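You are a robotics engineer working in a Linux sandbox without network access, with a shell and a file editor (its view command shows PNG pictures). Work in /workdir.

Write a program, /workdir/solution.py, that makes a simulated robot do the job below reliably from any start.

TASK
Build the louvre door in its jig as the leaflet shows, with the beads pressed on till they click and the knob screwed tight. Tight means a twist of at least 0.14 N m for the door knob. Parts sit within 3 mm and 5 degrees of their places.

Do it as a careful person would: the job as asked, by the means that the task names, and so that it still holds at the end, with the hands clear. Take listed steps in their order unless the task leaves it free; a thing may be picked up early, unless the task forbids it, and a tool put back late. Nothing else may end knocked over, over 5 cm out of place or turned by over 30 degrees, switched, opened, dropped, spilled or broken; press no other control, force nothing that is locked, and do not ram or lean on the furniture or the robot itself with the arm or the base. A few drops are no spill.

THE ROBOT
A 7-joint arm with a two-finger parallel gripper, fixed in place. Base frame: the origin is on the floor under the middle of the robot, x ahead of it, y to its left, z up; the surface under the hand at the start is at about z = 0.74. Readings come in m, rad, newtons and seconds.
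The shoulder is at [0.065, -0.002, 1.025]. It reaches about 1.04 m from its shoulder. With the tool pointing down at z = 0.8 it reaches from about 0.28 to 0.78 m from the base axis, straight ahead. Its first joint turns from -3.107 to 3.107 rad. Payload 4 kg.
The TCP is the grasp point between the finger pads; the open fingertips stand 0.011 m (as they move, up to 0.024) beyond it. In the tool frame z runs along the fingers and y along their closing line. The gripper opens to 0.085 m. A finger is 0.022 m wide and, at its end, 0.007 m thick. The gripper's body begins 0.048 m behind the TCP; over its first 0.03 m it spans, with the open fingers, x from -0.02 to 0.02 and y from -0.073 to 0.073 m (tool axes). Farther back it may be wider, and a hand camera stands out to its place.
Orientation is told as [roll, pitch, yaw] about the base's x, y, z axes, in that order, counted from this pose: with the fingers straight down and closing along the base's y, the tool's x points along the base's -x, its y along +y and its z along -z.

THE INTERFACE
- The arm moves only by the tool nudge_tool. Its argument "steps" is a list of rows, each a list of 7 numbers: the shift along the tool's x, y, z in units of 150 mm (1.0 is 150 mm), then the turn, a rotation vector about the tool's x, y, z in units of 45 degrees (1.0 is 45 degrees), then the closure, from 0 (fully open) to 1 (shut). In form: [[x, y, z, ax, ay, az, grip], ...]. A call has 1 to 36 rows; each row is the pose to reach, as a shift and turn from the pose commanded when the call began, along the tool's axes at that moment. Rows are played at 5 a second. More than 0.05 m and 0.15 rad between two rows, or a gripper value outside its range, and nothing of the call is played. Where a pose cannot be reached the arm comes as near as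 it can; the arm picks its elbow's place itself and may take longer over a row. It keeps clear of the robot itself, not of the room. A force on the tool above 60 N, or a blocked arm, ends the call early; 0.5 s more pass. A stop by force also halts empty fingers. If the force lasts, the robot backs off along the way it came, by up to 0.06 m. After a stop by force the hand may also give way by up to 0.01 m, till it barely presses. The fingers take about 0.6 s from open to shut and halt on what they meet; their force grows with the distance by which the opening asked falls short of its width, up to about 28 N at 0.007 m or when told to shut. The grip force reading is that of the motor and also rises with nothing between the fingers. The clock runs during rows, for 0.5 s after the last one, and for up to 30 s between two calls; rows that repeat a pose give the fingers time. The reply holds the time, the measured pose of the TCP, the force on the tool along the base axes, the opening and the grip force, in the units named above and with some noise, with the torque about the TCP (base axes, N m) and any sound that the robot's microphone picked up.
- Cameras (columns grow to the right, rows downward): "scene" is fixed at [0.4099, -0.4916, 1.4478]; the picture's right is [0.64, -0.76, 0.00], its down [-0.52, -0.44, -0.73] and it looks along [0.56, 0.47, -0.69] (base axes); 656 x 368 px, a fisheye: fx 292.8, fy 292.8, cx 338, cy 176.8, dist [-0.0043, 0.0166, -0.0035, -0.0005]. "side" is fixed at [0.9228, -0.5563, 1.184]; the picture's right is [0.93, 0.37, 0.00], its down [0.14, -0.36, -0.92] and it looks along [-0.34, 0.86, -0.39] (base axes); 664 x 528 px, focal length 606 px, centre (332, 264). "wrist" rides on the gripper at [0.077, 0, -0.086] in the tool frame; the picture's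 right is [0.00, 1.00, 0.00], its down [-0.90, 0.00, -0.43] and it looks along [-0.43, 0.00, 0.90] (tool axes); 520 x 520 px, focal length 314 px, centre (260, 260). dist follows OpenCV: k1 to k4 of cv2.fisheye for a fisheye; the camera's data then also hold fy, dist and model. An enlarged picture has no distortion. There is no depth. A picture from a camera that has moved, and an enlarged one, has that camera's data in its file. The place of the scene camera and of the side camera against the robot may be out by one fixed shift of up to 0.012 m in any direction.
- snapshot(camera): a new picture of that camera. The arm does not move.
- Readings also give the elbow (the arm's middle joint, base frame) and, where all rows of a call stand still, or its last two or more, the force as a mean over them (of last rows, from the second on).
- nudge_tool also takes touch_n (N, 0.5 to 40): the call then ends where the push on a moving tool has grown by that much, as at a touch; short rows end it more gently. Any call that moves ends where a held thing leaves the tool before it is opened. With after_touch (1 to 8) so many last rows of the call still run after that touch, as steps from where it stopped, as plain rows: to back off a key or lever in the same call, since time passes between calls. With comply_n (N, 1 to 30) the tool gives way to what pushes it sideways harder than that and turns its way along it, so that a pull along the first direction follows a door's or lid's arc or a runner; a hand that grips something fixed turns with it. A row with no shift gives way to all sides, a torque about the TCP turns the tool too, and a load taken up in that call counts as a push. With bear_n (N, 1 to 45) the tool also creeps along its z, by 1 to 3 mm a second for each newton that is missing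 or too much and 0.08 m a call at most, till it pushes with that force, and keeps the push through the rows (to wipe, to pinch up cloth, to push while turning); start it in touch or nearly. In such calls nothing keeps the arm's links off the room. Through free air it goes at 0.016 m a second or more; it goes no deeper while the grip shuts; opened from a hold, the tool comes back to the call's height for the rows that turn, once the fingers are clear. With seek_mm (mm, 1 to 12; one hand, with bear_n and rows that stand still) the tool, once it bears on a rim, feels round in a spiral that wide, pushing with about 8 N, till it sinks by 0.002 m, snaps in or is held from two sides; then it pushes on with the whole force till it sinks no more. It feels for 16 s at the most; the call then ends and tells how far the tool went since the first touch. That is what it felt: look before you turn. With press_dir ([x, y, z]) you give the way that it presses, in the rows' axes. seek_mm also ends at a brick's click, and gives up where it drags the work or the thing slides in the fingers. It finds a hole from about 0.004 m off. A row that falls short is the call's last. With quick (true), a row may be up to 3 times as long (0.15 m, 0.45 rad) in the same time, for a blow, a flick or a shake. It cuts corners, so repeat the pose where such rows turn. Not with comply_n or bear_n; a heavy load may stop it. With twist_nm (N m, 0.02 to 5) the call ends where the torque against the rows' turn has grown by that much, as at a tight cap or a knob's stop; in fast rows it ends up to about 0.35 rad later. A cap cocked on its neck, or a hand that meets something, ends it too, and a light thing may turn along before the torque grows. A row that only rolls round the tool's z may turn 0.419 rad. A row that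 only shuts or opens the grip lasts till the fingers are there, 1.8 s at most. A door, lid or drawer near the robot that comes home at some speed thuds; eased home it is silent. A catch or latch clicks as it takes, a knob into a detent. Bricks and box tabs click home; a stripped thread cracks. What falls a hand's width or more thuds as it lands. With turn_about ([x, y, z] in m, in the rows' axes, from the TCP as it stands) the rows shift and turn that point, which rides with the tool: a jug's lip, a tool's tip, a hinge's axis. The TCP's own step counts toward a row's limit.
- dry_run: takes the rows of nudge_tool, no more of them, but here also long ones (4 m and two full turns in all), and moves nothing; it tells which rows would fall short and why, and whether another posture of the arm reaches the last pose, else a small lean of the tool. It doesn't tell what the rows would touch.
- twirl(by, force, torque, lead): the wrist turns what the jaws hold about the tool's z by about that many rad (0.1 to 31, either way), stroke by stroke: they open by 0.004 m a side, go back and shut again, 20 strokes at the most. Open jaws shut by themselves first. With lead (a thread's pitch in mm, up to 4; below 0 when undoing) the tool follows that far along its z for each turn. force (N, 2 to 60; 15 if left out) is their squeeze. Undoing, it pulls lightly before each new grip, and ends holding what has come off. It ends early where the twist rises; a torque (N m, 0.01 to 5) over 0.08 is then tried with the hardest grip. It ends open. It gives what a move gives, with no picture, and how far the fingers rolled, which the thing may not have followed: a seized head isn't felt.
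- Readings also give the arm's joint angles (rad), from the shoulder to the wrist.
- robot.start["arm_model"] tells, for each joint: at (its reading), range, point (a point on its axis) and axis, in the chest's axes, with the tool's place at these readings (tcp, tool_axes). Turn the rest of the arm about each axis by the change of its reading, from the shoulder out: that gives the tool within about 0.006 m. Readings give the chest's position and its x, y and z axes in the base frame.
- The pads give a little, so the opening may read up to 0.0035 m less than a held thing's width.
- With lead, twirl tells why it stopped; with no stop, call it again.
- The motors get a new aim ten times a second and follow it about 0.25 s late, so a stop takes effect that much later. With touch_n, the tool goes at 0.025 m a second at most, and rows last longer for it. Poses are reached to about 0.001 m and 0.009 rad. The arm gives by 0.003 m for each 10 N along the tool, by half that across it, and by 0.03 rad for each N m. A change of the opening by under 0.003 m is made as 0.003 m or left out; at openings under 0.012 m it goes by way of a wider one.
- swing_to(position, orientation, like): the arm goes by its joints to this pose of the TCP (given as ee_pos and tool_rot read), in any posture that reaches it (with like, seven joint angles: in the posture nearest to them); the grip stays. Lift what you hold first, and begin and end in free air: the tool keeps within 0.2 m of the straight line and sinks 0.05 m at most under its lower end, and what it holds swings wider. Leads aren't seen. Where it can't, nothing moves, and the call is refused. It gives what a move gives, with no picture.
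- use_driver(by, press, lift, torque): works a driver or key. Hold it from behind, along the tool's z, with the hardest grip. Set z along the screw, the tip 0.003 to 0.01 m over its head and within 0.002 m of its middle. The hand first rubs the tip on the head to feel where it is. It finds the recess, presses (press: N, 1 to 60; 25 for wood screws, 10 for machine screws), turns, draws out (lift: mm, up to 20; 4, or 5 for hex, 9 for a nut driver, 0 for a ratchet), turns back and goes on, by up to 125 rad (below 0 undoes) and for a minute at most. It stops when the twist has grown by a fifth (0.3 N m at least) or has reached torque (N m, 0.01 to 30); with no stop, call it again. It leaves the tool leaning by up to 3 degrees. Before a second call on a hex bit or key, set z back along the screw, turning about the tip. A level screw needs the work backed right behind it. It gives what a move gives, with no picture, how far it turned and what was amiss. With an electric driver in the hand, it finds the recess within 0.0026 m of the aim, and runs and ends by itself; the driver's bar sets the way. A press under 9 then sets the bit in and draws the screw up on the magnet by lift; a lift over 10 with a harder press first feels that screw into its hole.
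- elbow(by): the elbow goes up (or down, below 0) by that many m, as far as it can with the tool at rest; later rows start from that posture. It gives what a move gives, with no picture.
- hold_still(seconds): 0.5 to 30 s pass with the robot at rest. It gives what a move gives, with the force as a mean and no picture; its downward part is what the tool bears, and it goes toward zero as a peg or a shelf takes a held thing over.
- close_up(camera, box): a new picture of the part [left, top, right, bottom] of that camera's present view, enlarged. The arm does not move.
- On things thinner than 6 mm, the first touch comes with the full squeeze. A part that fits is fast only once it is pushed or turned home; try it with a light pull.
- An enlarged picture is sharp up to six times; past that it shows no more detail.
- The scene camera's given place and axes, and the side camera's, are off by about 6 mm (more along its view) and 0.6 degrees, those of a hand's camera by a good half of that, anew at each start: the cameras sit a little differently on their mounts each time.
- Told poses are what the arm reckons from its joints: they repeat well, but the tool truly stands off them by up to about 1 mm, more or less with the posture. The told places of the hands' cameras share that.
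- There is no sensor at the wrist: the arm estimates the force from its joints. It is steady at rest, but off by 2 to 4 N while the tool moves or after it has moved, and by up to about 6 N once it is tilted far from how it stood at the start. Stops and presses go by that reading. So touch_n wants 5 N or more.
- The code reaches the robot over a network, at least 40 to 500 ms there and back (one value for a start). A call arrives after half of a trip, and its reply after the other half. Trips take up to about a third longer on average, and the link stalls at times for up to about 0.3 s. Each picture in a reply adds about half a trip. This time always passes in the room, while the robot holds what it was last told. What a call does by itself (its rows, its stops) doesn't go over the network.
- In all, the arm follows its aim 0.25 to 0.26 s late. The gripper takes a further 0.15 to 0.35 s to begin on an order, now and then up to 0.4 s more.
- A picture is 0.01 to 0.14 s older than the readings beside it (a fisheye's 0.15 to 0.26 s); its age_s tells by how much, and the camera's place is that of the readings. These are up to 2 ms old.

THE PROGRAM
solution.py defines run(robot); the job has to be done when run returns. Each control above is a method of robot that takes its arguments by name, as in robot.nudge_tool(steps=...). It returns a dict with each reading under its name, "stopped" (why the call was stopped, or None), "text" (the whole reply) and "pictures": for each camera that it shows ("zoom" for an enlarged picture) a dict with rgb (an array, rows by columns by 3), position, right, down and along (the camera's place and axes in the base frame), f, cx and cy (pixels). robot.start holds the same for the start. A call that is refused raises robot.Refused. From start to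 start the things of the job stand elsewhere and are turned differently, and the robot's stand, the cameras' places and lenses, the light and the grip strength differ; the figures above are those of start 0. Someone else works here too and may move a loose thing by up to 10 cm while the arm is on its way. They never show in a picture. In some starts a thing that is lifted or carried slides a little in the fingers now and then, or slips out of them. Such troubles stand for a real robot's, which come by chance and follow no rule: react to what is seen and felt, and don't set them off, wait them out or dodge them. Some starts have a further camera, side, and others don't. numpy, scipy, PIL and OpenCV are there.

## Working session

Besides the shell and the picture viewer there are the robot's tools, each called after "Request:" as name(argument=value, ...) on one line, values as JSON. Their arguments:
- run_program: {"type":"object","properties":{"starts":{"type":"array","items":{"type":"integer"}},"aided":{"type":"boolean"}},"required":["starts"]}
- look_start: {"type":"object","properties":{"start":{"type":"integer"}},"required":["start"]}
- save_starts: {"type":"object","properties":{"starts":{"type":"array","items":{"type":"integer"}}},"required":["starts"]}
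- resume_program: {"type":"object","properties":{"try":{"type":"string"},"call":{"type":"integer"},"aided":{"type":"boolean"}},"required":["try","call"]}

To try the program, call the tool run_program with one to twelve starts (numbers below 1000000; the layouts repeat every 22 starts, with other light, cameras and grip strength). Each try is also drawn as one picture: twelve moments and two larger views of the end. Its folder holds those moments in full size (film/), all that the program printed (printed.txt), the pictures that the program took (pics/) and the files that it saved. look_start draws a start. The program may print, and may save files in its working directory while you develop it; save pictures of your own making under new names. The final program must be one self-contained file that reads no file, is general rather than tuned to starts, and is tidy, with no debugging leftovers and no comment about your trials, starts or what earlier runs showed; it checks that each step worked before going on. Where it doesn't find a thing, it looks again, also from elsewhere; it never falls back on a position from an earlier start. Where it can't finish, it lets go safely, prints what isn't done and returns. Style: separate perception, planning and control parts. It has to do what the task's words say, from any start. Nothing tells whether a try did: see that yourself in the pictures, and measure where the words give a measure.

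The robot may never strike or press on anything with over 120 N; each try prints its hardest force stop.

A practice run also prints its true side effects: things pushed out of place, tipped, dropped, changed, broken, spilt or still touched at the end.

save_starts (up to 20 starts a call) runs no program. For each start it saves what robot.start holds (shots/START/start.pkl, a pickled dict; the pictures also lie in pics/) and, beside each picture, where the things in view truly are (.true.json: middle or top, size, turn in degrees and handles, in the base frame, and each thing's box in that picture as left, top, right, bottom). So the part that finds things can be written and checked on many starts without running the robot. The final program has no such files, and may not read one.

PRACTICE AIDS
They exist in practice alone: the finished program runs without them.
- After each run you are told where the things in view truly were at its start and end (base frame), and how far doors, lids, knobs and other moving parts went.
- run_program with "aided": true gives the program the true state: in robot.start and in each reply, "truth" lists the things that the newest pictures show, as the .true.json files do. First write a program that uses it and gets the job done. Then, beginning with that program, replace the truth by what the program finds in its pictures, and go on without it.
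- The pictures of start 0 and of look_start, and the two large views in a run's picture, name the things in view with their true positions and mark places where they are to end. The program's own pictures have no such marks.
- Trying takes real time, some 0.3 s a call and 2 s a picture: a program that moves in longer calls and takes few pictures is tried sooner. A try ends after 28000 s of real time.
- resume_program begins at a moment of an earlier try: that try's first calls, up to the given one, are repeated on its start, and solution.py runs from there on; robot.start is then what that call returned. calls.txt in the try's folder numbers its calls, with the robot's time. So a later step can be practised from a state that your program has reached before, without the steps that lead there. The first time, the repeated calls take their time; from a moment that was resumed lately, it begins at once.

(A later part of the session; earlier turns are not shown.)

View /workdir/tmp/a.png

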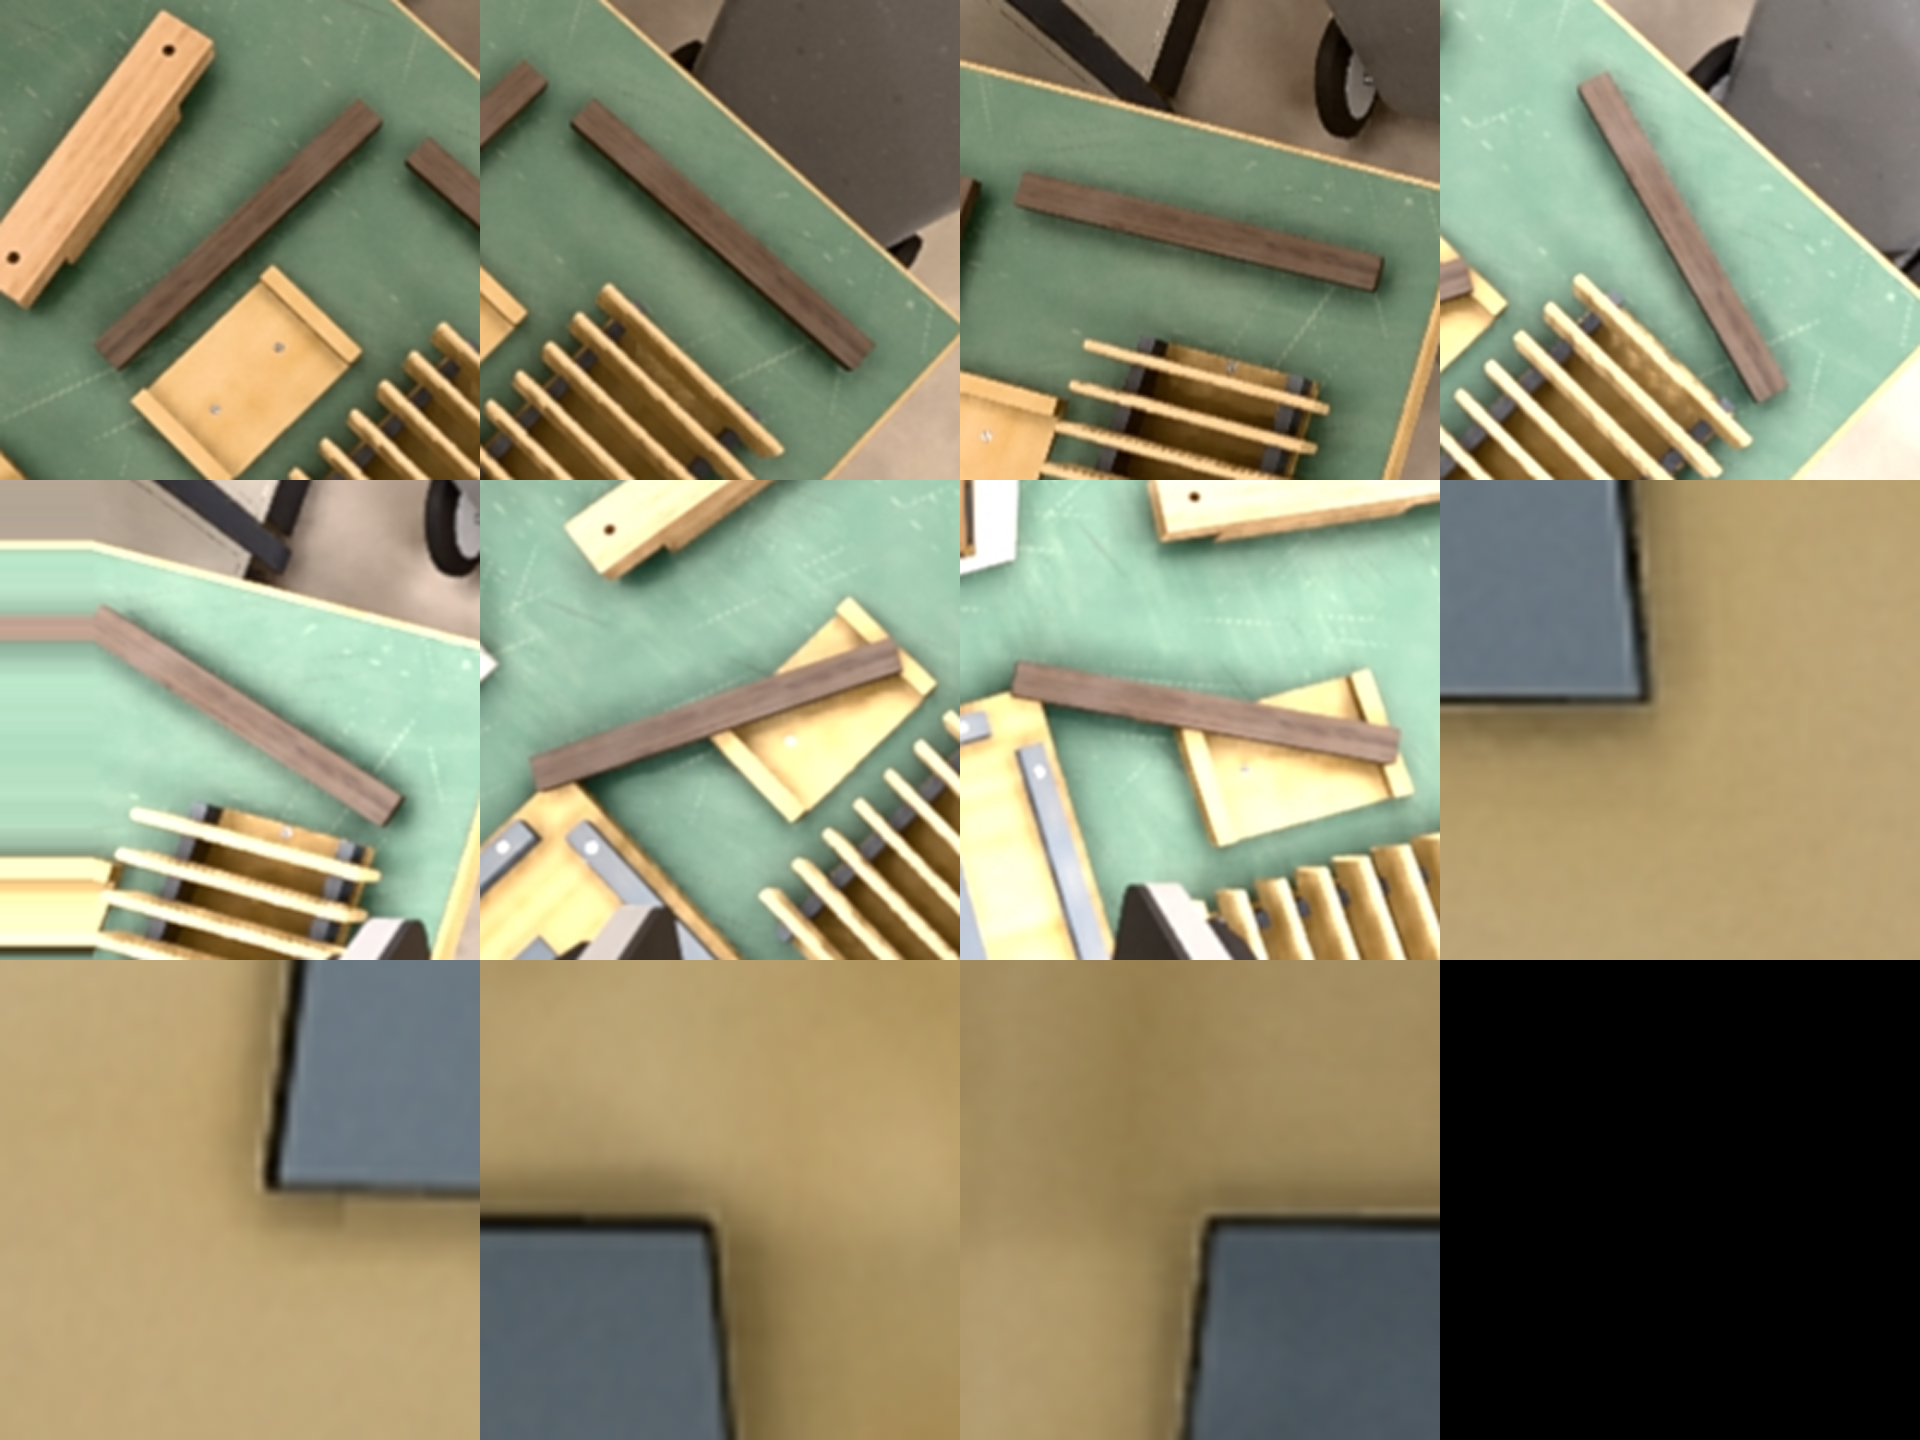

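```bash
cd /workdir && ls -la . dev dev/src dev/tails tmp runs && cat dev/build.py && cat dev/src/00_head.py dev/src/10_kit.py
```

```text
.:
total 72
drwxr-xr-x  8 agent agent  4096 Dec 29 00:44 .
drwxr-xr-x 22 root  root   4096 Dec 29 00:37 ..
drwxr-xr-x  4 agent agent  4096 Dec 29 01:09 dev
drwxr-xr-x  2 agent agent  4096 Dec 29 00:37 pics
drwxr-xr-x 13 agent agent  4096 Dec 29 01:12 runs
drwxr-xr-x 30 agent agent  4096 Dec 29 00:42 shots
-rw-r--r--  1 agent agent 40793 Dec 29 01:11 solution.py
drwxr-xr-x  3 agent agent  4096 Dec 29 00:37 start0
drwxr-xr-x  2 agent agent  4096 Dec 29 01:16 tmp

dev:
total 72
drwxr-xr-x 4 agent agent  4096 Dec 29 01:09 .
drwxr-xr-x 8 agent agent  4096 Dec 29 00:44 ..
-rw-r--r-- 1 agent agent   389 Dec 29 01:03 build.py
-rw-r--r-- 1 agent agent  2294 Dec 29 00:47 lib0.py
-rw-r--r-- 1 agent agent 38611 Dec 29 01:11 prog.py
drwxr-xr-x 2 agent agent  4096 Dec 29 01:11 src
drwxr-xr-x 2 agent agent  4096 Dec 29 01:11 tails
-rw-r--r-- 1 agent agent  1002 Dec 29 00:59 truth.py
-rw-r--r-- 1 agent agent  1518 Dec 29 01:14 viz.py

dev/src:
total 60
drwxr-xr-x 2 agent agent  4096 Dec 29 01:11 .
drwxr-xr-x 4 agent agent  4096 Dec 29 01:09 ..
-rw-r--r-- 1 agent agent  4016 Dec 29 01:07 00_head.py
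-rw-r--r-- 1 agent agent  4216 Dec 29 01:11 10_kit.py
-rw-r--r-- 1 agent agent 11153 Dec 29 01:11 20_perception.py
-rw-r--r-- 1 agent agent  9300 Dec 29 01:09 22_fit.py
-rw-r--r-- 1 agent agent  1302 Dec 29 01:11 24_scene.py
-rw-r--r-- 1 agent agent  5467 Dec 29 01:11 30_planning.py
-rw-r--r-- 1 agent agent  3145 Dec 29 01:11 40_control.py

dev/tails:
total 20
drwxr-xr-x 2 agent agent 4096 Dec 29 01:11 .
drwxr-xr-x 4 agent agent 4096 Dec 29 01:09 ..
-rw-r--r-- 1 agent agent 1688 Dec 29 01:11 cal0.py
-rw-r--r-- 1 agent agent  490 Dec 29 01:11 log.py
-rw-r--r-- 1 agent agent 2655 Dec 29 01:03 survey0.py

runs:
total 52
drwxr-xr-x 13 agent agent 4096 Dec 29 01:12 .
drwxr-xr-x  8 agent agent 4096 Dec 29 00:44 ..
drwxr-xr-x  4 agent agent 4096 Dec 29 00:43 003_start0
drwxr-xr-x  4 agent agent 4096 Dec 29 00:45 004_start0
drwxr-xr-x  4 agent agent 4096 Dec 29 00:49 005_start1
drwxr-xr-x  4 agent agent 4096 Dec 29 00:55 006_start1
drwxr-xr-x  4 agent agent 4096 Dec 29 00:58 007_start1
drwxr-xr-x  4 agent agent 4096 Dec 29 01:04 008_start0
drwxr-xr-x  4 agent agent 4096 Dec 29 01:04 008_start1
drwxr-xr-x  4 agent agent 4096 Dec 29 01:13 009_start15
drwxr-xr-x  4 agent agent 4096 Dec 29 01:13 009_start18
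drwxr-xr-x  4 agent agent 4096 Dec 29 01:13 009_start4
drwxr-xr-x  4 agent agent 4096 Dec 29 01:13 009_start7

tmp:
total 12400
drwxr-xr-x 2 agent agent    4096 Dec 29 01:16 .
drwxr-xr-x 8 agent agent    4096 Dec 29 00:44 ..
-rw-r--r-- 1 agent agent 2252163 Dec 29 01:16 a.png
-rw-r--r-- 1 agent agent  409227 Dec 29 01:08 b.png
-rw-r--r-- 1 agent agent    3292 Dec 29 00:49 ba.py
-rw-r--r-- 1 agent agent 4379041 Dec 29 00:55 c.png
-rw-r--r-- 1 agent agent    1600 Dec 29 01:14 cal1.py
-rw-r--r-- 1 agent agent    1907 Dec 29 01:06 col.py
-rw-r--r-- 1 agent agent     715 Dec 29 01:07 det0.py
-rw-r--r-- 1 agent agent     852 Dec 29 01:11 det1.py
-rw-r--r-- 1 agent agent    1852 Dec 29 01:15 det2.py
-rw-r--r-- 1 agent agent    1450 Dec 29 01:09 fit0.py
-rw-r--r-- 1 agent agent    2816 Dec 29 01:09 fit1.py
-rw-r--r-- 1 agent agent 2827343 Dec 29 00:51 knob.png
-rw-r--r-- 1 agent agent     668 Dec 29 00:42 mont.py
-rw-r--r-- 1 agent agent     908 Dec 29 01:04 mos0.py
-rw-r--r-- 1 agent agent     336 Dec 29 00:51 o2.py
-rw-r--r-- 1 agent agent     950 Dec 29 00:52 o3.py
-rw-r--r-- 1 agent agent    2971 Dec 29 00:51 ortho.py
-rw-r--r-- 1 agent agent 2752504 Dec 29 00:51 plain.png
-rw-r--r-- 1 agent agent     596 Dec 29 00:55 pm.py
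-rw-r--r-- 1 agent agent    1488 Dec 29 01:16 t1.py
import sys,glob
src=''.join(open(f).read().rstrip('\n')+'\n\n\n' for f in sorted(glob.glob('/workdir/dev/src/*.py')))
src=src.rstrip('\n')+'\n'
open('/workdir/dev/prog.py','w').write(src)
for t in sys.argv[1:]: src+='\n\n'+open(f'/workdir/dev/tails/{t}.py').read()
open('/workdir/solution.py','w').write(src)
compile(src,'solution.py','exec'); print('built',len(src.splitlines()),'lines')
"""Builds the louvre door in its jig: stiles, rails, pegs, slats, beads and knob.

Lengths are in millimetres, angles in degrees, forces in newtons and poses are 4 x 4 matrices.
Each part has its x along its length and its z up, and is gripped across its y.
The jig's x runs to the robot's right, its y away from the robot, and z = 0 is the top of its board.

Sections: geometry, the kit, perception, planning, control, the job.
"""
import itertools

import cv2
import numpy as np
from scipy.ndimage import gaussian_filter1d
from scipy.optimize import least_squares
from scipy.spatial import ConvexHull
from scipy.spatial.transform import Rotation


class Setback(Exception):
    """A step has not worked out."""


# ======================================================================================
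# Geometry
# ======================================================================================

def frame(position=(0, 0, 0), axes=np.eye(3)):
    pose = np.eye(4)
    pose[:3, :3], pose[:3, 3] = axes, position
    return pose


def shift(x=0.0, y=0.0, z=0.0):
    return frame((x, y, z))


def turn(x=0.0, y=0.0, z=0.0):
    """The rotation with this rotation vector."""
    return frame(axes=Rotation.from_rotvec([x, y, z], degrees=True).as_matrix())


def offset(six):
    return shift(*six[:3]) @ turn(*six[3:])


def difference(start, end):
    """The six numbers for which start @ offset(six) is end."""
    step = inv(start) @ end
    return np.r_[step[:3, 3], Rotation.from_matrix(step[:3, :3]).as_rotvec(degrees=True)]


def inv(pose):
    return frame(-pose[:3, :3].T @ pose[:3, 3], pose[:3, :3].T)


def apply(pose, points):
    return np.asarray(points, float) @ pose[:3, :3].T + pose[:3, 3]


def norm(vectors):
    return np.linalg.norm(vectors, axis=-1)


def heading(vector):
    return np.degrees(np.arctan2(vector[1], vector[0]))


def wrap(angle, period=360):
    return (angle + period / 2) % period - period / 2


def ramp(values, zero, one):
    return np.clip((values - zero) / (one - zero), 0, 1)


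def grid(*axes):
    return np.array(list(itertools.product(*axes)), float)


def span(low, high, step):
    return np.linspace(low, high, int(np.ceil(abs(high - low) / step)) + 1)


def box(x, y, z):
    """Corners of a box; each argument is a (low, high) pair or a half size."""
    return grid(*[(-side, side) if np.isscalar(side) else side for side in (x, y, z)])


def lathe(*profile, centre=(0, 0)):
    """Corners of a round body about z with this profile of (radius, z) pairs."""
    angles = np.radians(np.arange(0, 360, 12))
    return np.array([(centre[0] + r * np.cos(a), centre[1] + r * np.sin(a), z) for r, z in profile for a in angles])


class Shape:
    """A rigid body made of convex solids, with the round spots and notch edges on its top."""

    def __init__(self, name, solids, spots=(), notches=(), extras=()):
        self.name = name
        self.solids = list(solids)      # these give the outline in a picture
        self.spots = list(spots)        # (centre, radius, +1 if bright or -1 if dark)
        self.notches = list(notches)    # (start, end, direction of the darker side)
        self.planes = [np.unique(ConvexHull(s).equations.round(5), axis=0) for s in (*solids, *extras)]
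        corners = np.vstack((*solids, *extras))
        self.low, self.high = corners.min(0), corners.max(0)

    def distance(self, points):
        """A lower bound of each point's distance from the body; negative inside."""
        return np.min([(points @ p[:, :3].T + p[:, 3]).max(1) for p in self.planes], axis=0)

    def skin(self, step=15):
        """Points on the body's bounding box."""
        points = grid(*[span(a, b, step) for a, b in zip(self.low, self.high)])
        return points[((points == self.low) | (points == self.high)).any(1)]


class Thing:
    """A shape at a pose in the base frame."""

    def __init__(self, shape, pose):
        self.shape, self.pose = shape, pose

    @property
    def position(self):
        return self.pose[:3, 3]
# ======================================================================================
# The kit and the hand
# ======================================================================================

TABLE_Z = 740.0
BOARD = 12.0                            # thickness of the jig's board
STILE_Y, RAIL_X = 88.0, 147.0           # middles of the stiles and rails in the jig
SLOT_X = 10.2 + 26.0 * np.arange(-4, 5)  # middles of the slots' mouths along a stile
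PIN_X, PIN_Y = 90.0, 9.5                # a bead's pins on a stile, y towards the slots
STUD_Y = -13.0


def stile_shape(name, side):
    """A stile with its slots towards `side` (+1 or -1 along y); z = 0 is its underside."""
    spots = [((x, 0, 15), 4.25, -1) for x in (-RAIL_X, RAIL_X)]
    spots += [((x, side * PIN_Y, 30), 2.75, -1) for x in (-PIN_X, PIN_X)]
    notches = []
    for x in SLOT_X:
        notches.append(((x - 5.45, side * 15, 30), (x - 5.45, side * 21, 30), (1, 0, 0)))
        notches.append(((x - 4.5, side * 14, 30), (x + 2, side * 14, 30), (0, side, 0)))
    stud = [lathe((3, 30), (3, 42), centre=(0, STUD_Y))] if side > 0 else []
    return Shape(name, [box(168, 22, (0, 15)), box(126, 22, (0, 30))], spots, notches, stud)


KNOB_STILE = stile_shape('knob stile', 1)
PLAIN_STILE = stile_shape('plain stile', -1)
RAIL = Shape('rail', [box(110, 21, (15, 30)), box(66, 21, (0, 30))],
             spots=[((x, 0, 30), 4.25, -1) for x in (-STILE_Y, STILE_Y)])
PEG = Shape('peg', [lathe((3, 0), (4, 1.5), (4, 40.5), (3, 42))])
SLAT = Shape('slat', [np.vstack([box(73.5, 3, (1.5, 28.5)), box(73.5, 1.5, (0, 30))])])
BEAD = Shape('bead', [box(122, 12, (0, 8))], extras=[lathe((2.5, -7), (2.5, 0), centre=(x, 0)) for x in (-PIN_X, PIN_X)])
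KNOB = Shape('knob', [lathe((9, 0), (8, 14)), lathe((8, 12), (15, 16), (16, 18), (16, 25), (14, 28), (7, 30))])

JIG = Shape('jig', [box(195, 136.5, (-BOARD, 0))],
            spots=[((sx * x, sy * y, 10.1), 3.0, 1)
                   for x, y in ((138.4, 120.4), (178.4, 80.4)) for sx in (-1, 1) for sy in (-1, 1)],
            extras=[box(157, (110.4, 129), (0, 10)), box(157, (-129, -110.4), (0, 10)),
                    box((168.4, 187), 99, (0, 10)), box((-187, -168.4), 99, (0, 10)), box(118, 65.5, (0, 3))])
RACK = Shape('slat rack', [box(62, 122, (0, 22))])
BLOCK = Shape('peg block', [box(33, 33, (0, 22))])
REST = Shape('bead rest', [box(66, 39, (0, 25))])
LEAFLET = Shape('leaflet', [np.vstack([box(215, (0, 190), (0, 4)), box(215, (110, 130), (250, 255))])])

CAMERA_MOUNT = frame((76.7, 0, -86), np.array([[0, 1, 0], [-0.9026, 0, -0.4305], [-0.4305, 0, 0.9026]]).T)
FULL_GAP = 85.0


def fingertip(gap):
    """How far the fingertips stand beyond the TCP at this opening."""
    return 24.2 - 57 * (1 - np.sqrt(1 - ((gap / 2 - 5.5) / 57) ** 2))


def finger_solids(gap):
    """Pads, their backing, the links and the palm, in the tool frame."""
    half, tip = gap / 2, fingertip(gap)
    finger = [box(12, (half, half + 8.5), (tip - 38, tip + 1)),
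              box(10, (half + 2, half + 15), (tip - 38, tip - 4)),
              np.vstack([box(18, (half + 1.5, half + 15), (tip - 50, tip - 38)), box(18, (8, 21), (-82, -74))]),
              np.vstack([box(10, (half + 8, half + 35), (tip - 56, tip - 40)), box(10, (50, 75), (-90, -73))])]
    return finger + [solid * (1, -1, 1) for solid in finger] + [box(20, 28, (-80, -50.5))]


def hand_points(gap):
    """Points on the outside of the hand, its camera and the wrist, in the tool frame."""
    half, tip = gap / 2, fingertip(gap)
    pad = grid((-11, -5.5, 0, 5.5, 11), (half, half + 7.5), (tip, tip - 6, tip - 12, tip - 24))
    backing = grid((-9, 0, 9), [half + 14], (tip - 5, tip - 12, tip - 24))
    links = grid((-19, 0, 19), (half + 8, half + 16), [tip - 37])
    elbows = np.vstack([grid((-9, 9), [half + 34], (tip - 41, tip - 52)), grid((-9, 9), [74], (-74, -90))])
    finger = np.vstack([pad, backing, links, elbows])
    boxes = [box(20, 20, (-75, -48)), box((-66, -38), 19, (-110, -64)), box((62, 104), 22, (-110, -72)),
             box((45, 95), 46, (-170, -125))]
    wrist = lathe(*[(47, z) for z in (-90, -130, -170, -220, -270, -320)])[::3]
    return np.vstack([finger, finger * (1, -1, 1), *boxes, wrist])
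```

```bash
cd /workdir && cat dev/src/20_perception.py dev/src/22_fit.py
```

```text
# ======================================================================================
# Perception
# ======================================================================================

class Optics:
    """What has been learnt about the hand camera: its error of mounting and its colours."""

    def __init__(self):
        self.mount_error = np.eye(4)
        self.table_colour = None


class View:
    """One picture of the hand camera."""

    def __init__(self, picture, gap, optics):
        self.rgb = np.ascontiguousarray(picture['rgb'][..., :3])
        self.focal, self.centre = picture['f'], np.array([picture['cx'], picture['cy']]) - 0.5
        axes = Rotation.from_matrix(np.column_stack([picture[k] for k in ('right', 'down', 'along')])).as_matrix()
        self.told = frame(1000 * np.asarray(picture['position']), axes)
        self.optics = optics
        self.hidden = np.zeros(self.rgb.shape[:2], np.uint8)
        for solid in finger_solids(gap):
            self.paint(self.hidden, self.pixels(apply(inv(CAMERA_MOUNT @ optics.mount_error), solid)))
        self.hidden[[0, 1, -2, -1]] = self.hidden[:, [0, 1, -2, -1]] = 1

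    @property
    def pose(self):
        return self.told @ self.optics.mount_error

    @property
    def hand(self):
        """The pose of the tool when the picture was taken."""
        return self.told @ inv(CAMERA_MOUNT)

    def pixels(self, local):
        return self.focal * local[..., :2] / np.maximum(local[..., 2:], 5) + self.centre

    def project(self, points):
        return self.pixels(apply(inv(self.pose), points))

    def scale(self, points):
        """Pixels per millimetre at these points."""
        return self.focal / np.maximum(apply(inv(self.pose), points)[..., 2], 5)

    def sample(self, pixels, image=None, border=0):
        flat = np.asarray(pixels, np.float32).reshape(-1, pixels.shape[-2], 2)
        image = self.rgb.astype(np.float32) if image is None else image
        values = cv2.remap(image, flat, None, cv2.INTER_LINEAR, borderValue=(border,) * 4)
        return values.reshape(pixels.shape[:-1] + image.shape[2:])

    def covered(self, screens=()):
        """The mask of the pixels that the hand or these things take up."""
        mask = self.hidden.copy()
        for thing in screens:
            for solid in thing.shape.solids:
                corners = apply(thing.pose, solid)
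                self.paint(mask, self.project(corners), 1 + 0.8 * self.scale(corners.mean(0)))
        return mask

    @staticmethod
    def paint(mask, pixels, margin=0):
        hull = cv2.convexHull(np.clip(pixels, -30000, 30000).round().astype(np.int32))
        cv2.fillConvexPoly(mask, hull, 1)
        if margin:
            cv2.polylines(mask, [hull], True, 1, int(min(2 * margin + 1, 200)))


# ---- materials and the plan view -----------------------------------------------------

MATERIALS = ('table', 'wood', 'walnut', 'steel', 'brass', 'paper', 'light')


def log_colour(view):
    red, green, blue = cv2.split(np.log(cv2.GaussianBlur(view.rgb.astype(np.float32), (0, 0), 0.7) + 6))
    return np.dstack([red - green, blue - green, green])


def table_colour(views):
    """The median colour of the green table top, or None where too little of it shows."""
    colours = np.vstack([log_colour(view)[view.hidden == 0][::7] for view in views])
    green = colours[(colours[:, 0] < -0.07) & (colours[:, 1] < 0) & (colours[:, 2] > 4)]
    return np.median(green, axis=0) if len(green) > 1500 else None


def materials(view):
    """For each pixel, how much it looks like each of MATERIALS (0 to 1)."""
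    reference, own = view.optics.table_colour.copy(), table_colour([view])
    if own is not None:
        reference[2] = own[2]
    warm, blue, light = cv2.split((log_colour(view) - reference).astype(np.float32))
    yellow = warm - blue + 0.2 * ramp(view.rgb[..., 0].astype(np.float32), 245, 253) * ramp(blue, 0.02, -0.03)
    bright = ramp(light, -0.2, 0.02)
    return np.dstack([ramp(warm, 0.17, 0.09) * ramp(abs(blue), 0.15, 0.09) * ramp(light, -1.2, -0.9),
                      ramp(yellow, 0.28, 0.38) * bright,
                      ramp(warm, 0.17, 0.27) * ramp(light, 0.05, -0.08) * ramp(blue, -0.2, -0.1),
                      ramp(blue, 0.1, 0.16) * ramp(warm, 0.32, 0.25),
                      ramp(blue, -0.25, -0.38) * ramp(light, -0.3, 0),
                      ramp(yellow, 0.36, 0.3) * ramp(warm, 0.1, 0.17) * bright,
                      ramp(light, -0.8, 0.6)]).astype(np.float32)


class PlanView:
    """The materials that some pictures show in a level plane, seen as from straight above."""

    CELL = 2.0

    def __init__(self, views, height, low, high):
        self.height, self.origin = height, np.asarray(low[:2], float)
        x, y = np.meshgrid(*[np.arange(a, b, self.CELL) for a, b in zip(low[:2], high[:2])])
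        points = np.dstack([x, y, np.full_like(x, height)])
        total, weights = np.zeros(x.shape + (len(MATERIALS),), np.float32), np.zeros(x.shape, np.float32)
        for view in views:
            if not hasattr(view, 'materials'):
                view.materials = materials(view)
            pixels, eye = view.project(points), view.pose[:3, 3]
            steepness = (eye[2] - height) / norm(points - eye)
            weight = (view.sample(pixels, view.hidden, 1) == 0) * (steepness > 0.5) * steepness ** 12
            total += weight[..., None] * np.dstack([view.sample(pixels, view.materials[..., :4].copy()),
                                                    view.sample(pixels, view.materials[..., 4:].copy())])
            weights += weight
        self.layers = {name: total[..., k] / np.maximum(weights, 1e-9) for k, name in enumerate(MATERIALS)}
        self.layers['seen'] = (weights > 0).astype(np.float32)

    def cells(self, points):
        return (np.asarray(points)[..., :2] - self.origin) / self.CELL

    def places(self, mask, stride=2):
        return np.argwhere(mask[::stride, ::stride])[:, ::-1] * stride * self.CELL + self.origin

    def erase(self, thing, margin=2):
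        """Takes a thing that is already known out of the plan."""
        mask = np.zeros(self.layers['seen'].shape, np.uint8)
        View.paint(mask, self.cells(apply(thing.pose, box(*zip(thing.shape.low, thing.shape.high)))), margin / self.CELL)
        for name in ('wood', 'walnut', 'brass', 'paper'):
            self.layers[name][mask > 0] = 0

    def scores(self, pattern, places, yaws):
        """How well the pattern matches at each yaw (rows) and place (columns)."""
        result = np.zeros((len(yaws), len(places)), np.float32)
        cells = self.cells(places).astype(np.float32)
        for row, yaw in zip(result, yaws):
            axes = turn(z=yaw)[:2, :2] / self.CELL
            for layer, weight, points in pattern.zones:
                where = cells[:, None] + (points @ axes.T).astype(np.float32)
                row += weight * cv2.remap(self.layers[layer], where, None, cv2.INTER_LINEAR).mean(1)
        return result

    def find(self, pattern, count, within=None):
        """The best matches of a pattern as (score, level pose at the table's height)."""
        layer, _, points = pattern.zones[0]
        seeds = cv2.blur(self.layers[layer], (pattern.blur, pattern.blur)) > 0.25
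        places = self.places(seeds if within is None else seeds & within)[:30000]
        yaws = np.arange(0, pattern.period, min(pattern.period, np.degrees(7 / norm(points).max())))
        if not len(places):
            return []
        scores, found = self.scores(pattern, places, yaws), []
        while len(found) < count and scores.max() > 0.7 * pattern.least:
            row, column = np.unravel_index(scores.argmax(), scores.shape)
            near = places[column] + grid(span(-5, 5, 1), span(-5, 5, 1))
            turns = yaws[row] + np.linspace(-1, 1, 9) * pattern.period / len(yaws)
            fine = self.scores(pattern, near, turns)
            row, column = np.unravel_index(fine.argmax(), fine.shape)
            pose = shift(*near[column], TABLE_Z) @ turn(z=turns[row])
            if fine.max() > pattern.least:
                found.append((fine.max(), pose))
            local = apply(inv(pose), np.c_[places, np.full(len(places), TABLE_Z)])[:, :2]
            scores[:, (abs(local) < abs(points).max(0) + 10).all(1)] = 0
        return found


class Pattern:
    """How a thing looks from above: zones of (layer, weight, points), the first of them its body."""

    def __init__(self, height, period, least, blur, *zones):
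        self.height, self.period, self.least, self.blur, self.zones = height, period, least, blur, zones


def bar_pattern(layer, height, length, width, least):
    """A bar of this half length and half width with something else around it."""
    along, across = span(6 - length, length - 6, 12), span(4 - width, width - 4, 12)
    return Pattern(height, 180, least, 5, (layer, 0.6, grid(along, across)),
                   (layer, 0.4, grid((4 - length, length - 4), across)),
                   (layer, -0.5, grid(along, (-width - 6, width + 6))),
                   (layer, -0.5, grid((-length - 7, length + 7), across)))


def ring(radius, count=12, centres=((0, 0),)):
    angles = np.arange(count) * 2 * np.pi / count
    return np.vstack([centre + radius * np.c_[np.cos(angles), np.sin(angles)] for centre in np.asarray(centres)])


PEG_HOLES = grid((-18, 18), (-18, 18))
JIG_PATTERN = Pattern(15, 180, 0.5, 15, ('steel', 0.5, grid(span(-110, 110, 28), span(-58, 58, 29))),
                      ('steel', 0.5, np.vstack([grid(span(-120, 120, 30), (-120, 120)), grid((-178, 178), span(-60, 60, 20))])),
                      ('steel', -1, np.vstack([grid(span(-120, 120, 30), (-73, 73)), grid((-126, 126), span(-60, 60, 20))])))
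STILE_PATTERN = bar_pattern('wood', 26, 168, 20, 0.55)
RAIL_PATTERN = bar_pattern('wood', 30, 110, 21, 0.55)
BEAD_PATTERN = bar_pattern('walnut', 28, 122, 12, 0.5)
RACK_PATTERN = Pattern(45, 180, 0.6, 15, ('wood', 0.7, grid(span(-68, 68, 20), 26 * np.arange(-4, 5))),
                       ('light', 1.5, grid(span(-40, 40, 20), 26 * np.arange(-4, 5))),
                       ('light', -1.5, grid(span(-40, 40, 20), 26 * np.arange(-3.5, 4))),
                       ('wood', -0.4, grid((-80, 80), 26 * np.arange(-4, 5))),
                       ('wood', -0.4, grid(span(-68, 68, 20), (-130, 130))))
BLOCK_PATTERN = Pattern(22, 90, 0.6, 9, ('wood', 0.8, np.vstack([ring(8, 4), ring(18, 4), ring(28, 4), box(29, 29, 0)[::2, :2]])),
                        ('walnut', 0.6, ring(1.5, 4, PEG_HOLES)),
                        ('wood', -1, np.vstack([grid((-40, 40), span(-30, 30, 15)), grid(span(-30, 30, 15), (-40, 40))])))
KNOB_PATTERN = Pattern(24, 30, 0.55, 3, ('wood', 0.5, np.vstack([ring(5), ring(12)])), ('brass', 0.6, ring(11)),
                       ('wood', -0.7, ring(22, 24)), ('paper', -1, ring(30, 24)))
LEAFLET_PATTERN = Pattern(0, 360, 0.55, 3, ('paper', 0.8, grid(span(-200, 200, 16), [5])),
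                          ('paper', -0.8, grid(span(-200, 200, 16), [-5])),
                          ('paper', 0.2, grid((-204, 204), (4, 8))), ('paper', -0.2, grid((-222, 222), (0, 4))))
# ---- fitting a shape to the edges in pictures ----------------------------------------

OUTLINE, NOTCH, SPOT = range(3)


def along_edges(view, pose, starts, ends, pitch=6):
    """Points along these edges of a shape: (points, their edge's index, share of a full sample)."""
    length = norm(view.project(apply(pose, ends)) - view.project(apply(pose, starts)))
    counts = np.clip(np.round(length / pitch), 1, 300).astype(int)
    edge = np.repeat(np.arange(len(starts)), counts)
    part = np.concatenate([(np.arange(n) + 0.5) / n for n in counts])
    return starts[edge] + part[:, None] * (ends - starts)[edge], edge, np.minimum(length / pitch, 1)[edge]


def normals_in_picture(view, pose, starts, ends, beside):
    """Unit normals of these edges in the picture, pointing away from the points `beside` them."""
    a, b, c = (view.project(apply(pose, points)) for points in (starts, ends, beside))
    normals = (b - a)[:, ::-1] * (1, -1) / np.maximum(norm(b - a), 1e-9)[:, None]
    return normals * np.where(((c - a) * normals).sum(1) > 0, -1, 1)[:, None]


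class Edges:
    """Samples of the edges that a shape at some pose should show in one picture."""

    def __init__(self, view, shape, pose, covered):
        self.view = view
        groups = self.outline(shape, pose) + self.marks(shape, pose)
        points, normals, weights, kinds = (np.concatenate(column) for column in zip(*groups))
        pixels = view.project(apply(pose, points))
        clear = view.sample(pixels[:, None] + normals[:, None] * [[-2], [0], [2]], covered, 1).max(1) == 0
        self.points, self.normals, self.weights, self.kinds = points[clear], normals[clear], weights[clear], kinds[clear]
        self.pixels = pixels[clear]
        self.scale = view.scale(apply(pose, self.points))
        self.covered = covered

    def outline(self, shape, pose):
        hulls, groups = [], []
        for solid in shape.solids:
            pixels = self.view.project(apply(pose, solid))
            starts = solid[cv2.convexHull(pixels.astype(np.float32), returnPoints=False).ravel()]
            ends = np.roll(starts, -1, axis=0)
            normals = normals_in_picture(self.view, pose, starts, ends, np.tile(solid.mean(0), (len(starts), 1)))
            hulls.append((starts, ends, normals, (normals * self.view.project(apply(pose, starts))).sum(1)))
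        for own in hulls:
            points, edge, weights = along_edges(self.view, pose, own[0], own[1])
            outside = self.view.project(apply(pose, points)) + 0.5 * own[2][edge]
            keep = np.ones(len(points), bool)
            for other in hulls:
                keep &= (outside @ other[2].T > other[3]).any(1)
            groups.append((points[keep], own[2][edge][keep], weights[keep], np.full(keep.sum(), OUTLINE)))
        return groups

    def marks(self, shape, pose):
        """Notches and the rims of spots; their normals point to the brighter side."""
        if apply(inv(pose), self.view.pose[:3, 3])[2] < shape.high[2] + 20:
            return []
        lines = [(NOTCH, a, b, np.add(a, dark)) for a, b, dark in shape.notches]
        for centre, radius, sign in shape.spots:
            rim = centre + np.c_[ring(radius / np.cos(np.pi / 24), 24), np.zeros(24)]
            lines += [(SPOT, a, b, a + sign * (a - centre)) for a, b in zip(rim, np.roll(rim, -1, axis=0))]
        if not lines:
            return []
        kinds, starts, ends, darker = (np.array(column) for column in zip(*lines))
        points, edge, weights = along_edges(self.view, pose, starts, ends, pitch=3)
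        return [(points, normals_in_picture(self.view, pose, starts, ends, darker)[edge], weights, kinds[edge])]

    def responses(self, reach):
        """Offsets along the normals (pixels), and how much each looks like the edge expected."""
        half = np.ceil(reach * np.median(self.scale) + 1.5)
        steps = np.arange(-half - 4, half + 4.1, 0.5)
        across = self.pixels[:, None] + self.normals[:, None] * steps[:, None]
        tangents = self.normals[:, None, ::-1] * (1, -1)
        colours = np.mean([self.view.sample(across + k * tangents) for k in (-1.2, 0, 1.2)], axis=0)
        slope = 2 * gaussian_filter1d(colours, 2, axis=1, order=1)
        inside = np.roll(gaussian_filter1d(colours, 2, axis=1), 5, axis=1) + 6
        warm = np.log(inside[..., 0] / inside[..., 2]) - self.view.optics.table_colour[:2] @ (1, -1)
        response = np.where((self.kinds == OUTLINE)[:, None], norm(slope) * (0.2 + 0.8 * ramp(warm, 0.1, 0.25)),
                            np.maximum(slope.sum(2), 0) / np.sqrt(3))
        response /= 20 + gaussian_filter1d(colours.mean(2), 4, axis=1) / 8
        response *= self.view.sample(across, self.covered, 1) == 0
        return steps[8:-8], response[:, 8:-8]

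    def measure(self, reach):
        """Finds for each sample the edge within `reach` millimetres of it."""
        self.targets = self.strength = np.zeros(len(self.points))
        if not len(self.points):
            return self
        steps, response = self.responses(reach)
        peaks = (response >= np.roll(response, 1, 1)) & (response > np.roll(response, -1, 1))
        peaks[:, [0, -1]] = False
        merit = peaks * np.sqrt(response) * np.exp(-0.7 * (steps / steps[-1]) ** 2)
        rows, best = np.arange(len(merit)), np.clip(merit.argmax(1), 1, len(steps) - 2)
        before, peak, after = (response[rows, best + k] for k in (-1, 0, 1))
        found = steps[best] + 0.25 * np.clip((after - before) / np.maximum(2 * peak - before - after, 1e-6), -1, 1)
        self.targets = (self.pixels * self.normals).sum(1) + found
        self.strength = ramp(peak, 0.07, 0.3) * (merit.max(1) > 0)
        return self

    def misses(self, pose):
        """Distances (mm) of the samples from the edges found, were the shape at this pose."""
        return ((self.view.project(apply(pose, self.points)) * self.normals).sum(1) - self.targets) / self.scale

    def residuals(self, pose, tolerance):
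        """The misses, weighted so that a least-squares fit heeds far-off edges little."""
        spread = np.hypot(tolerance, 0.35 / self.scale)
        misses = self.misses(pose) / spread
        weight = self.weights * self.strength * np.where(self.kinds == SPOT, 2, 1)
        return np.sign(misses) * np.sqrt(weight * np.log1p(misses ** 2))

    def agreement(self, pose):
        """For each sample, whether a clear edge lies where the pose has it."""
        return ramp(self.strength, 0.1, 0.4) * (abs(self.misses(pose)) < np.hypot(0.45, 0.9 / self.scale))


class Fit:
    """The pose at which a shape matches some pictures best, starting from a guess.

    `freedom` tells how far each of the pose's six numbers may be off, in the shape's own axes about `pivot`.
    """

    def __init__(self, views, shape, guess, freedom, reach=4.0, screens=(), pivot=(0, 0, 0)):
        self.shape, self.pose = shape, guess
        freedom, amounts = np.asarray(freedom, float), np.zeros(6)
        covers = [view.covered(screens) for view in views]
        about, back = guess @ shift(*pivot), inv(shift(*pivot))

        def posed(values):
            return about @ offset(values * freedom) @ back

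        for step in (reach, reach, reach / 2, min(reach / 2, 1.2), 0.7, 0.5):
            self.edges = [Edges(v, shape, self.pose, c).measure(step) for v, c in zip(views, covers)]
            amounts = least_squares(
                lambda values: np.concatenate([values] + [e.residuals(posed(values), step / 4) for e in self.edges]),
                amounts, method='lm', max_nfev=60, diff_step=None).x
            self.pose = posed(amounts)
        self.weights = np.concatenate([e.weights for e in self.edges])
        self.kinds = np.concatenate([e.kinds for e in self.edges])
        self.agreed = np.concatenate([e.agreement(self.pose) for e in self.edges])

    def support(self, *kinds):
        """The share of the edges in view (of these kinds) that the pictures bear out."""
        weights = self.weights * (np.isin(self.kinds, kinds) if kinds else 1)
        return float(weights @ self.agreed / (weights.sum() + 3))


def calibrate(views, guess):
    """Finds the camera's error of mounting from pictures of the jig's screws; returns the jig's pose and the fit's error."""
    optics = views[0].optics
    poses = [Fit([view], JIG, guess, (8, 8, 3, 1, 1, 2), reach=8).pose for view in views]
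    freedom, values = np.array([4, 4, 4, 0.5, 0.5, 0.5, 10, 10, 1, 0.05, 0.05, 3]), np.zeros(12)
    for reach in (1.5, 0.8):
        edges = [Edges(view, JIG, pose, view.hidden).measure(reach) for view, pose in zip(views, poses)]

        def residuals(values, tolerance):
            optics.mount_error = offset((values * freedom)[:6])
            pose = guess @ offset((values * freedom)[6:])
            return np.concatenate([3 * values] + [e.residuals(pose, tolerance)[e.kinds == SPOT] for e in edges])

        for tolerance in (5, 0.5):
            values = least_squares(residuals, values, args=(tolerance,), method='lm').x
        residuals(values, 1)
        poses = [guess @ offset((values * freedom)[6:])] * len(views)
    misses = np.concatenate([e.misses(poses[0])[(e.kinds == SPOT) & (e.strength > 0.3)] for e in edges])
    return poses[0], np.median(abs(misses)) if len(misses) > 100 else np.inf
```

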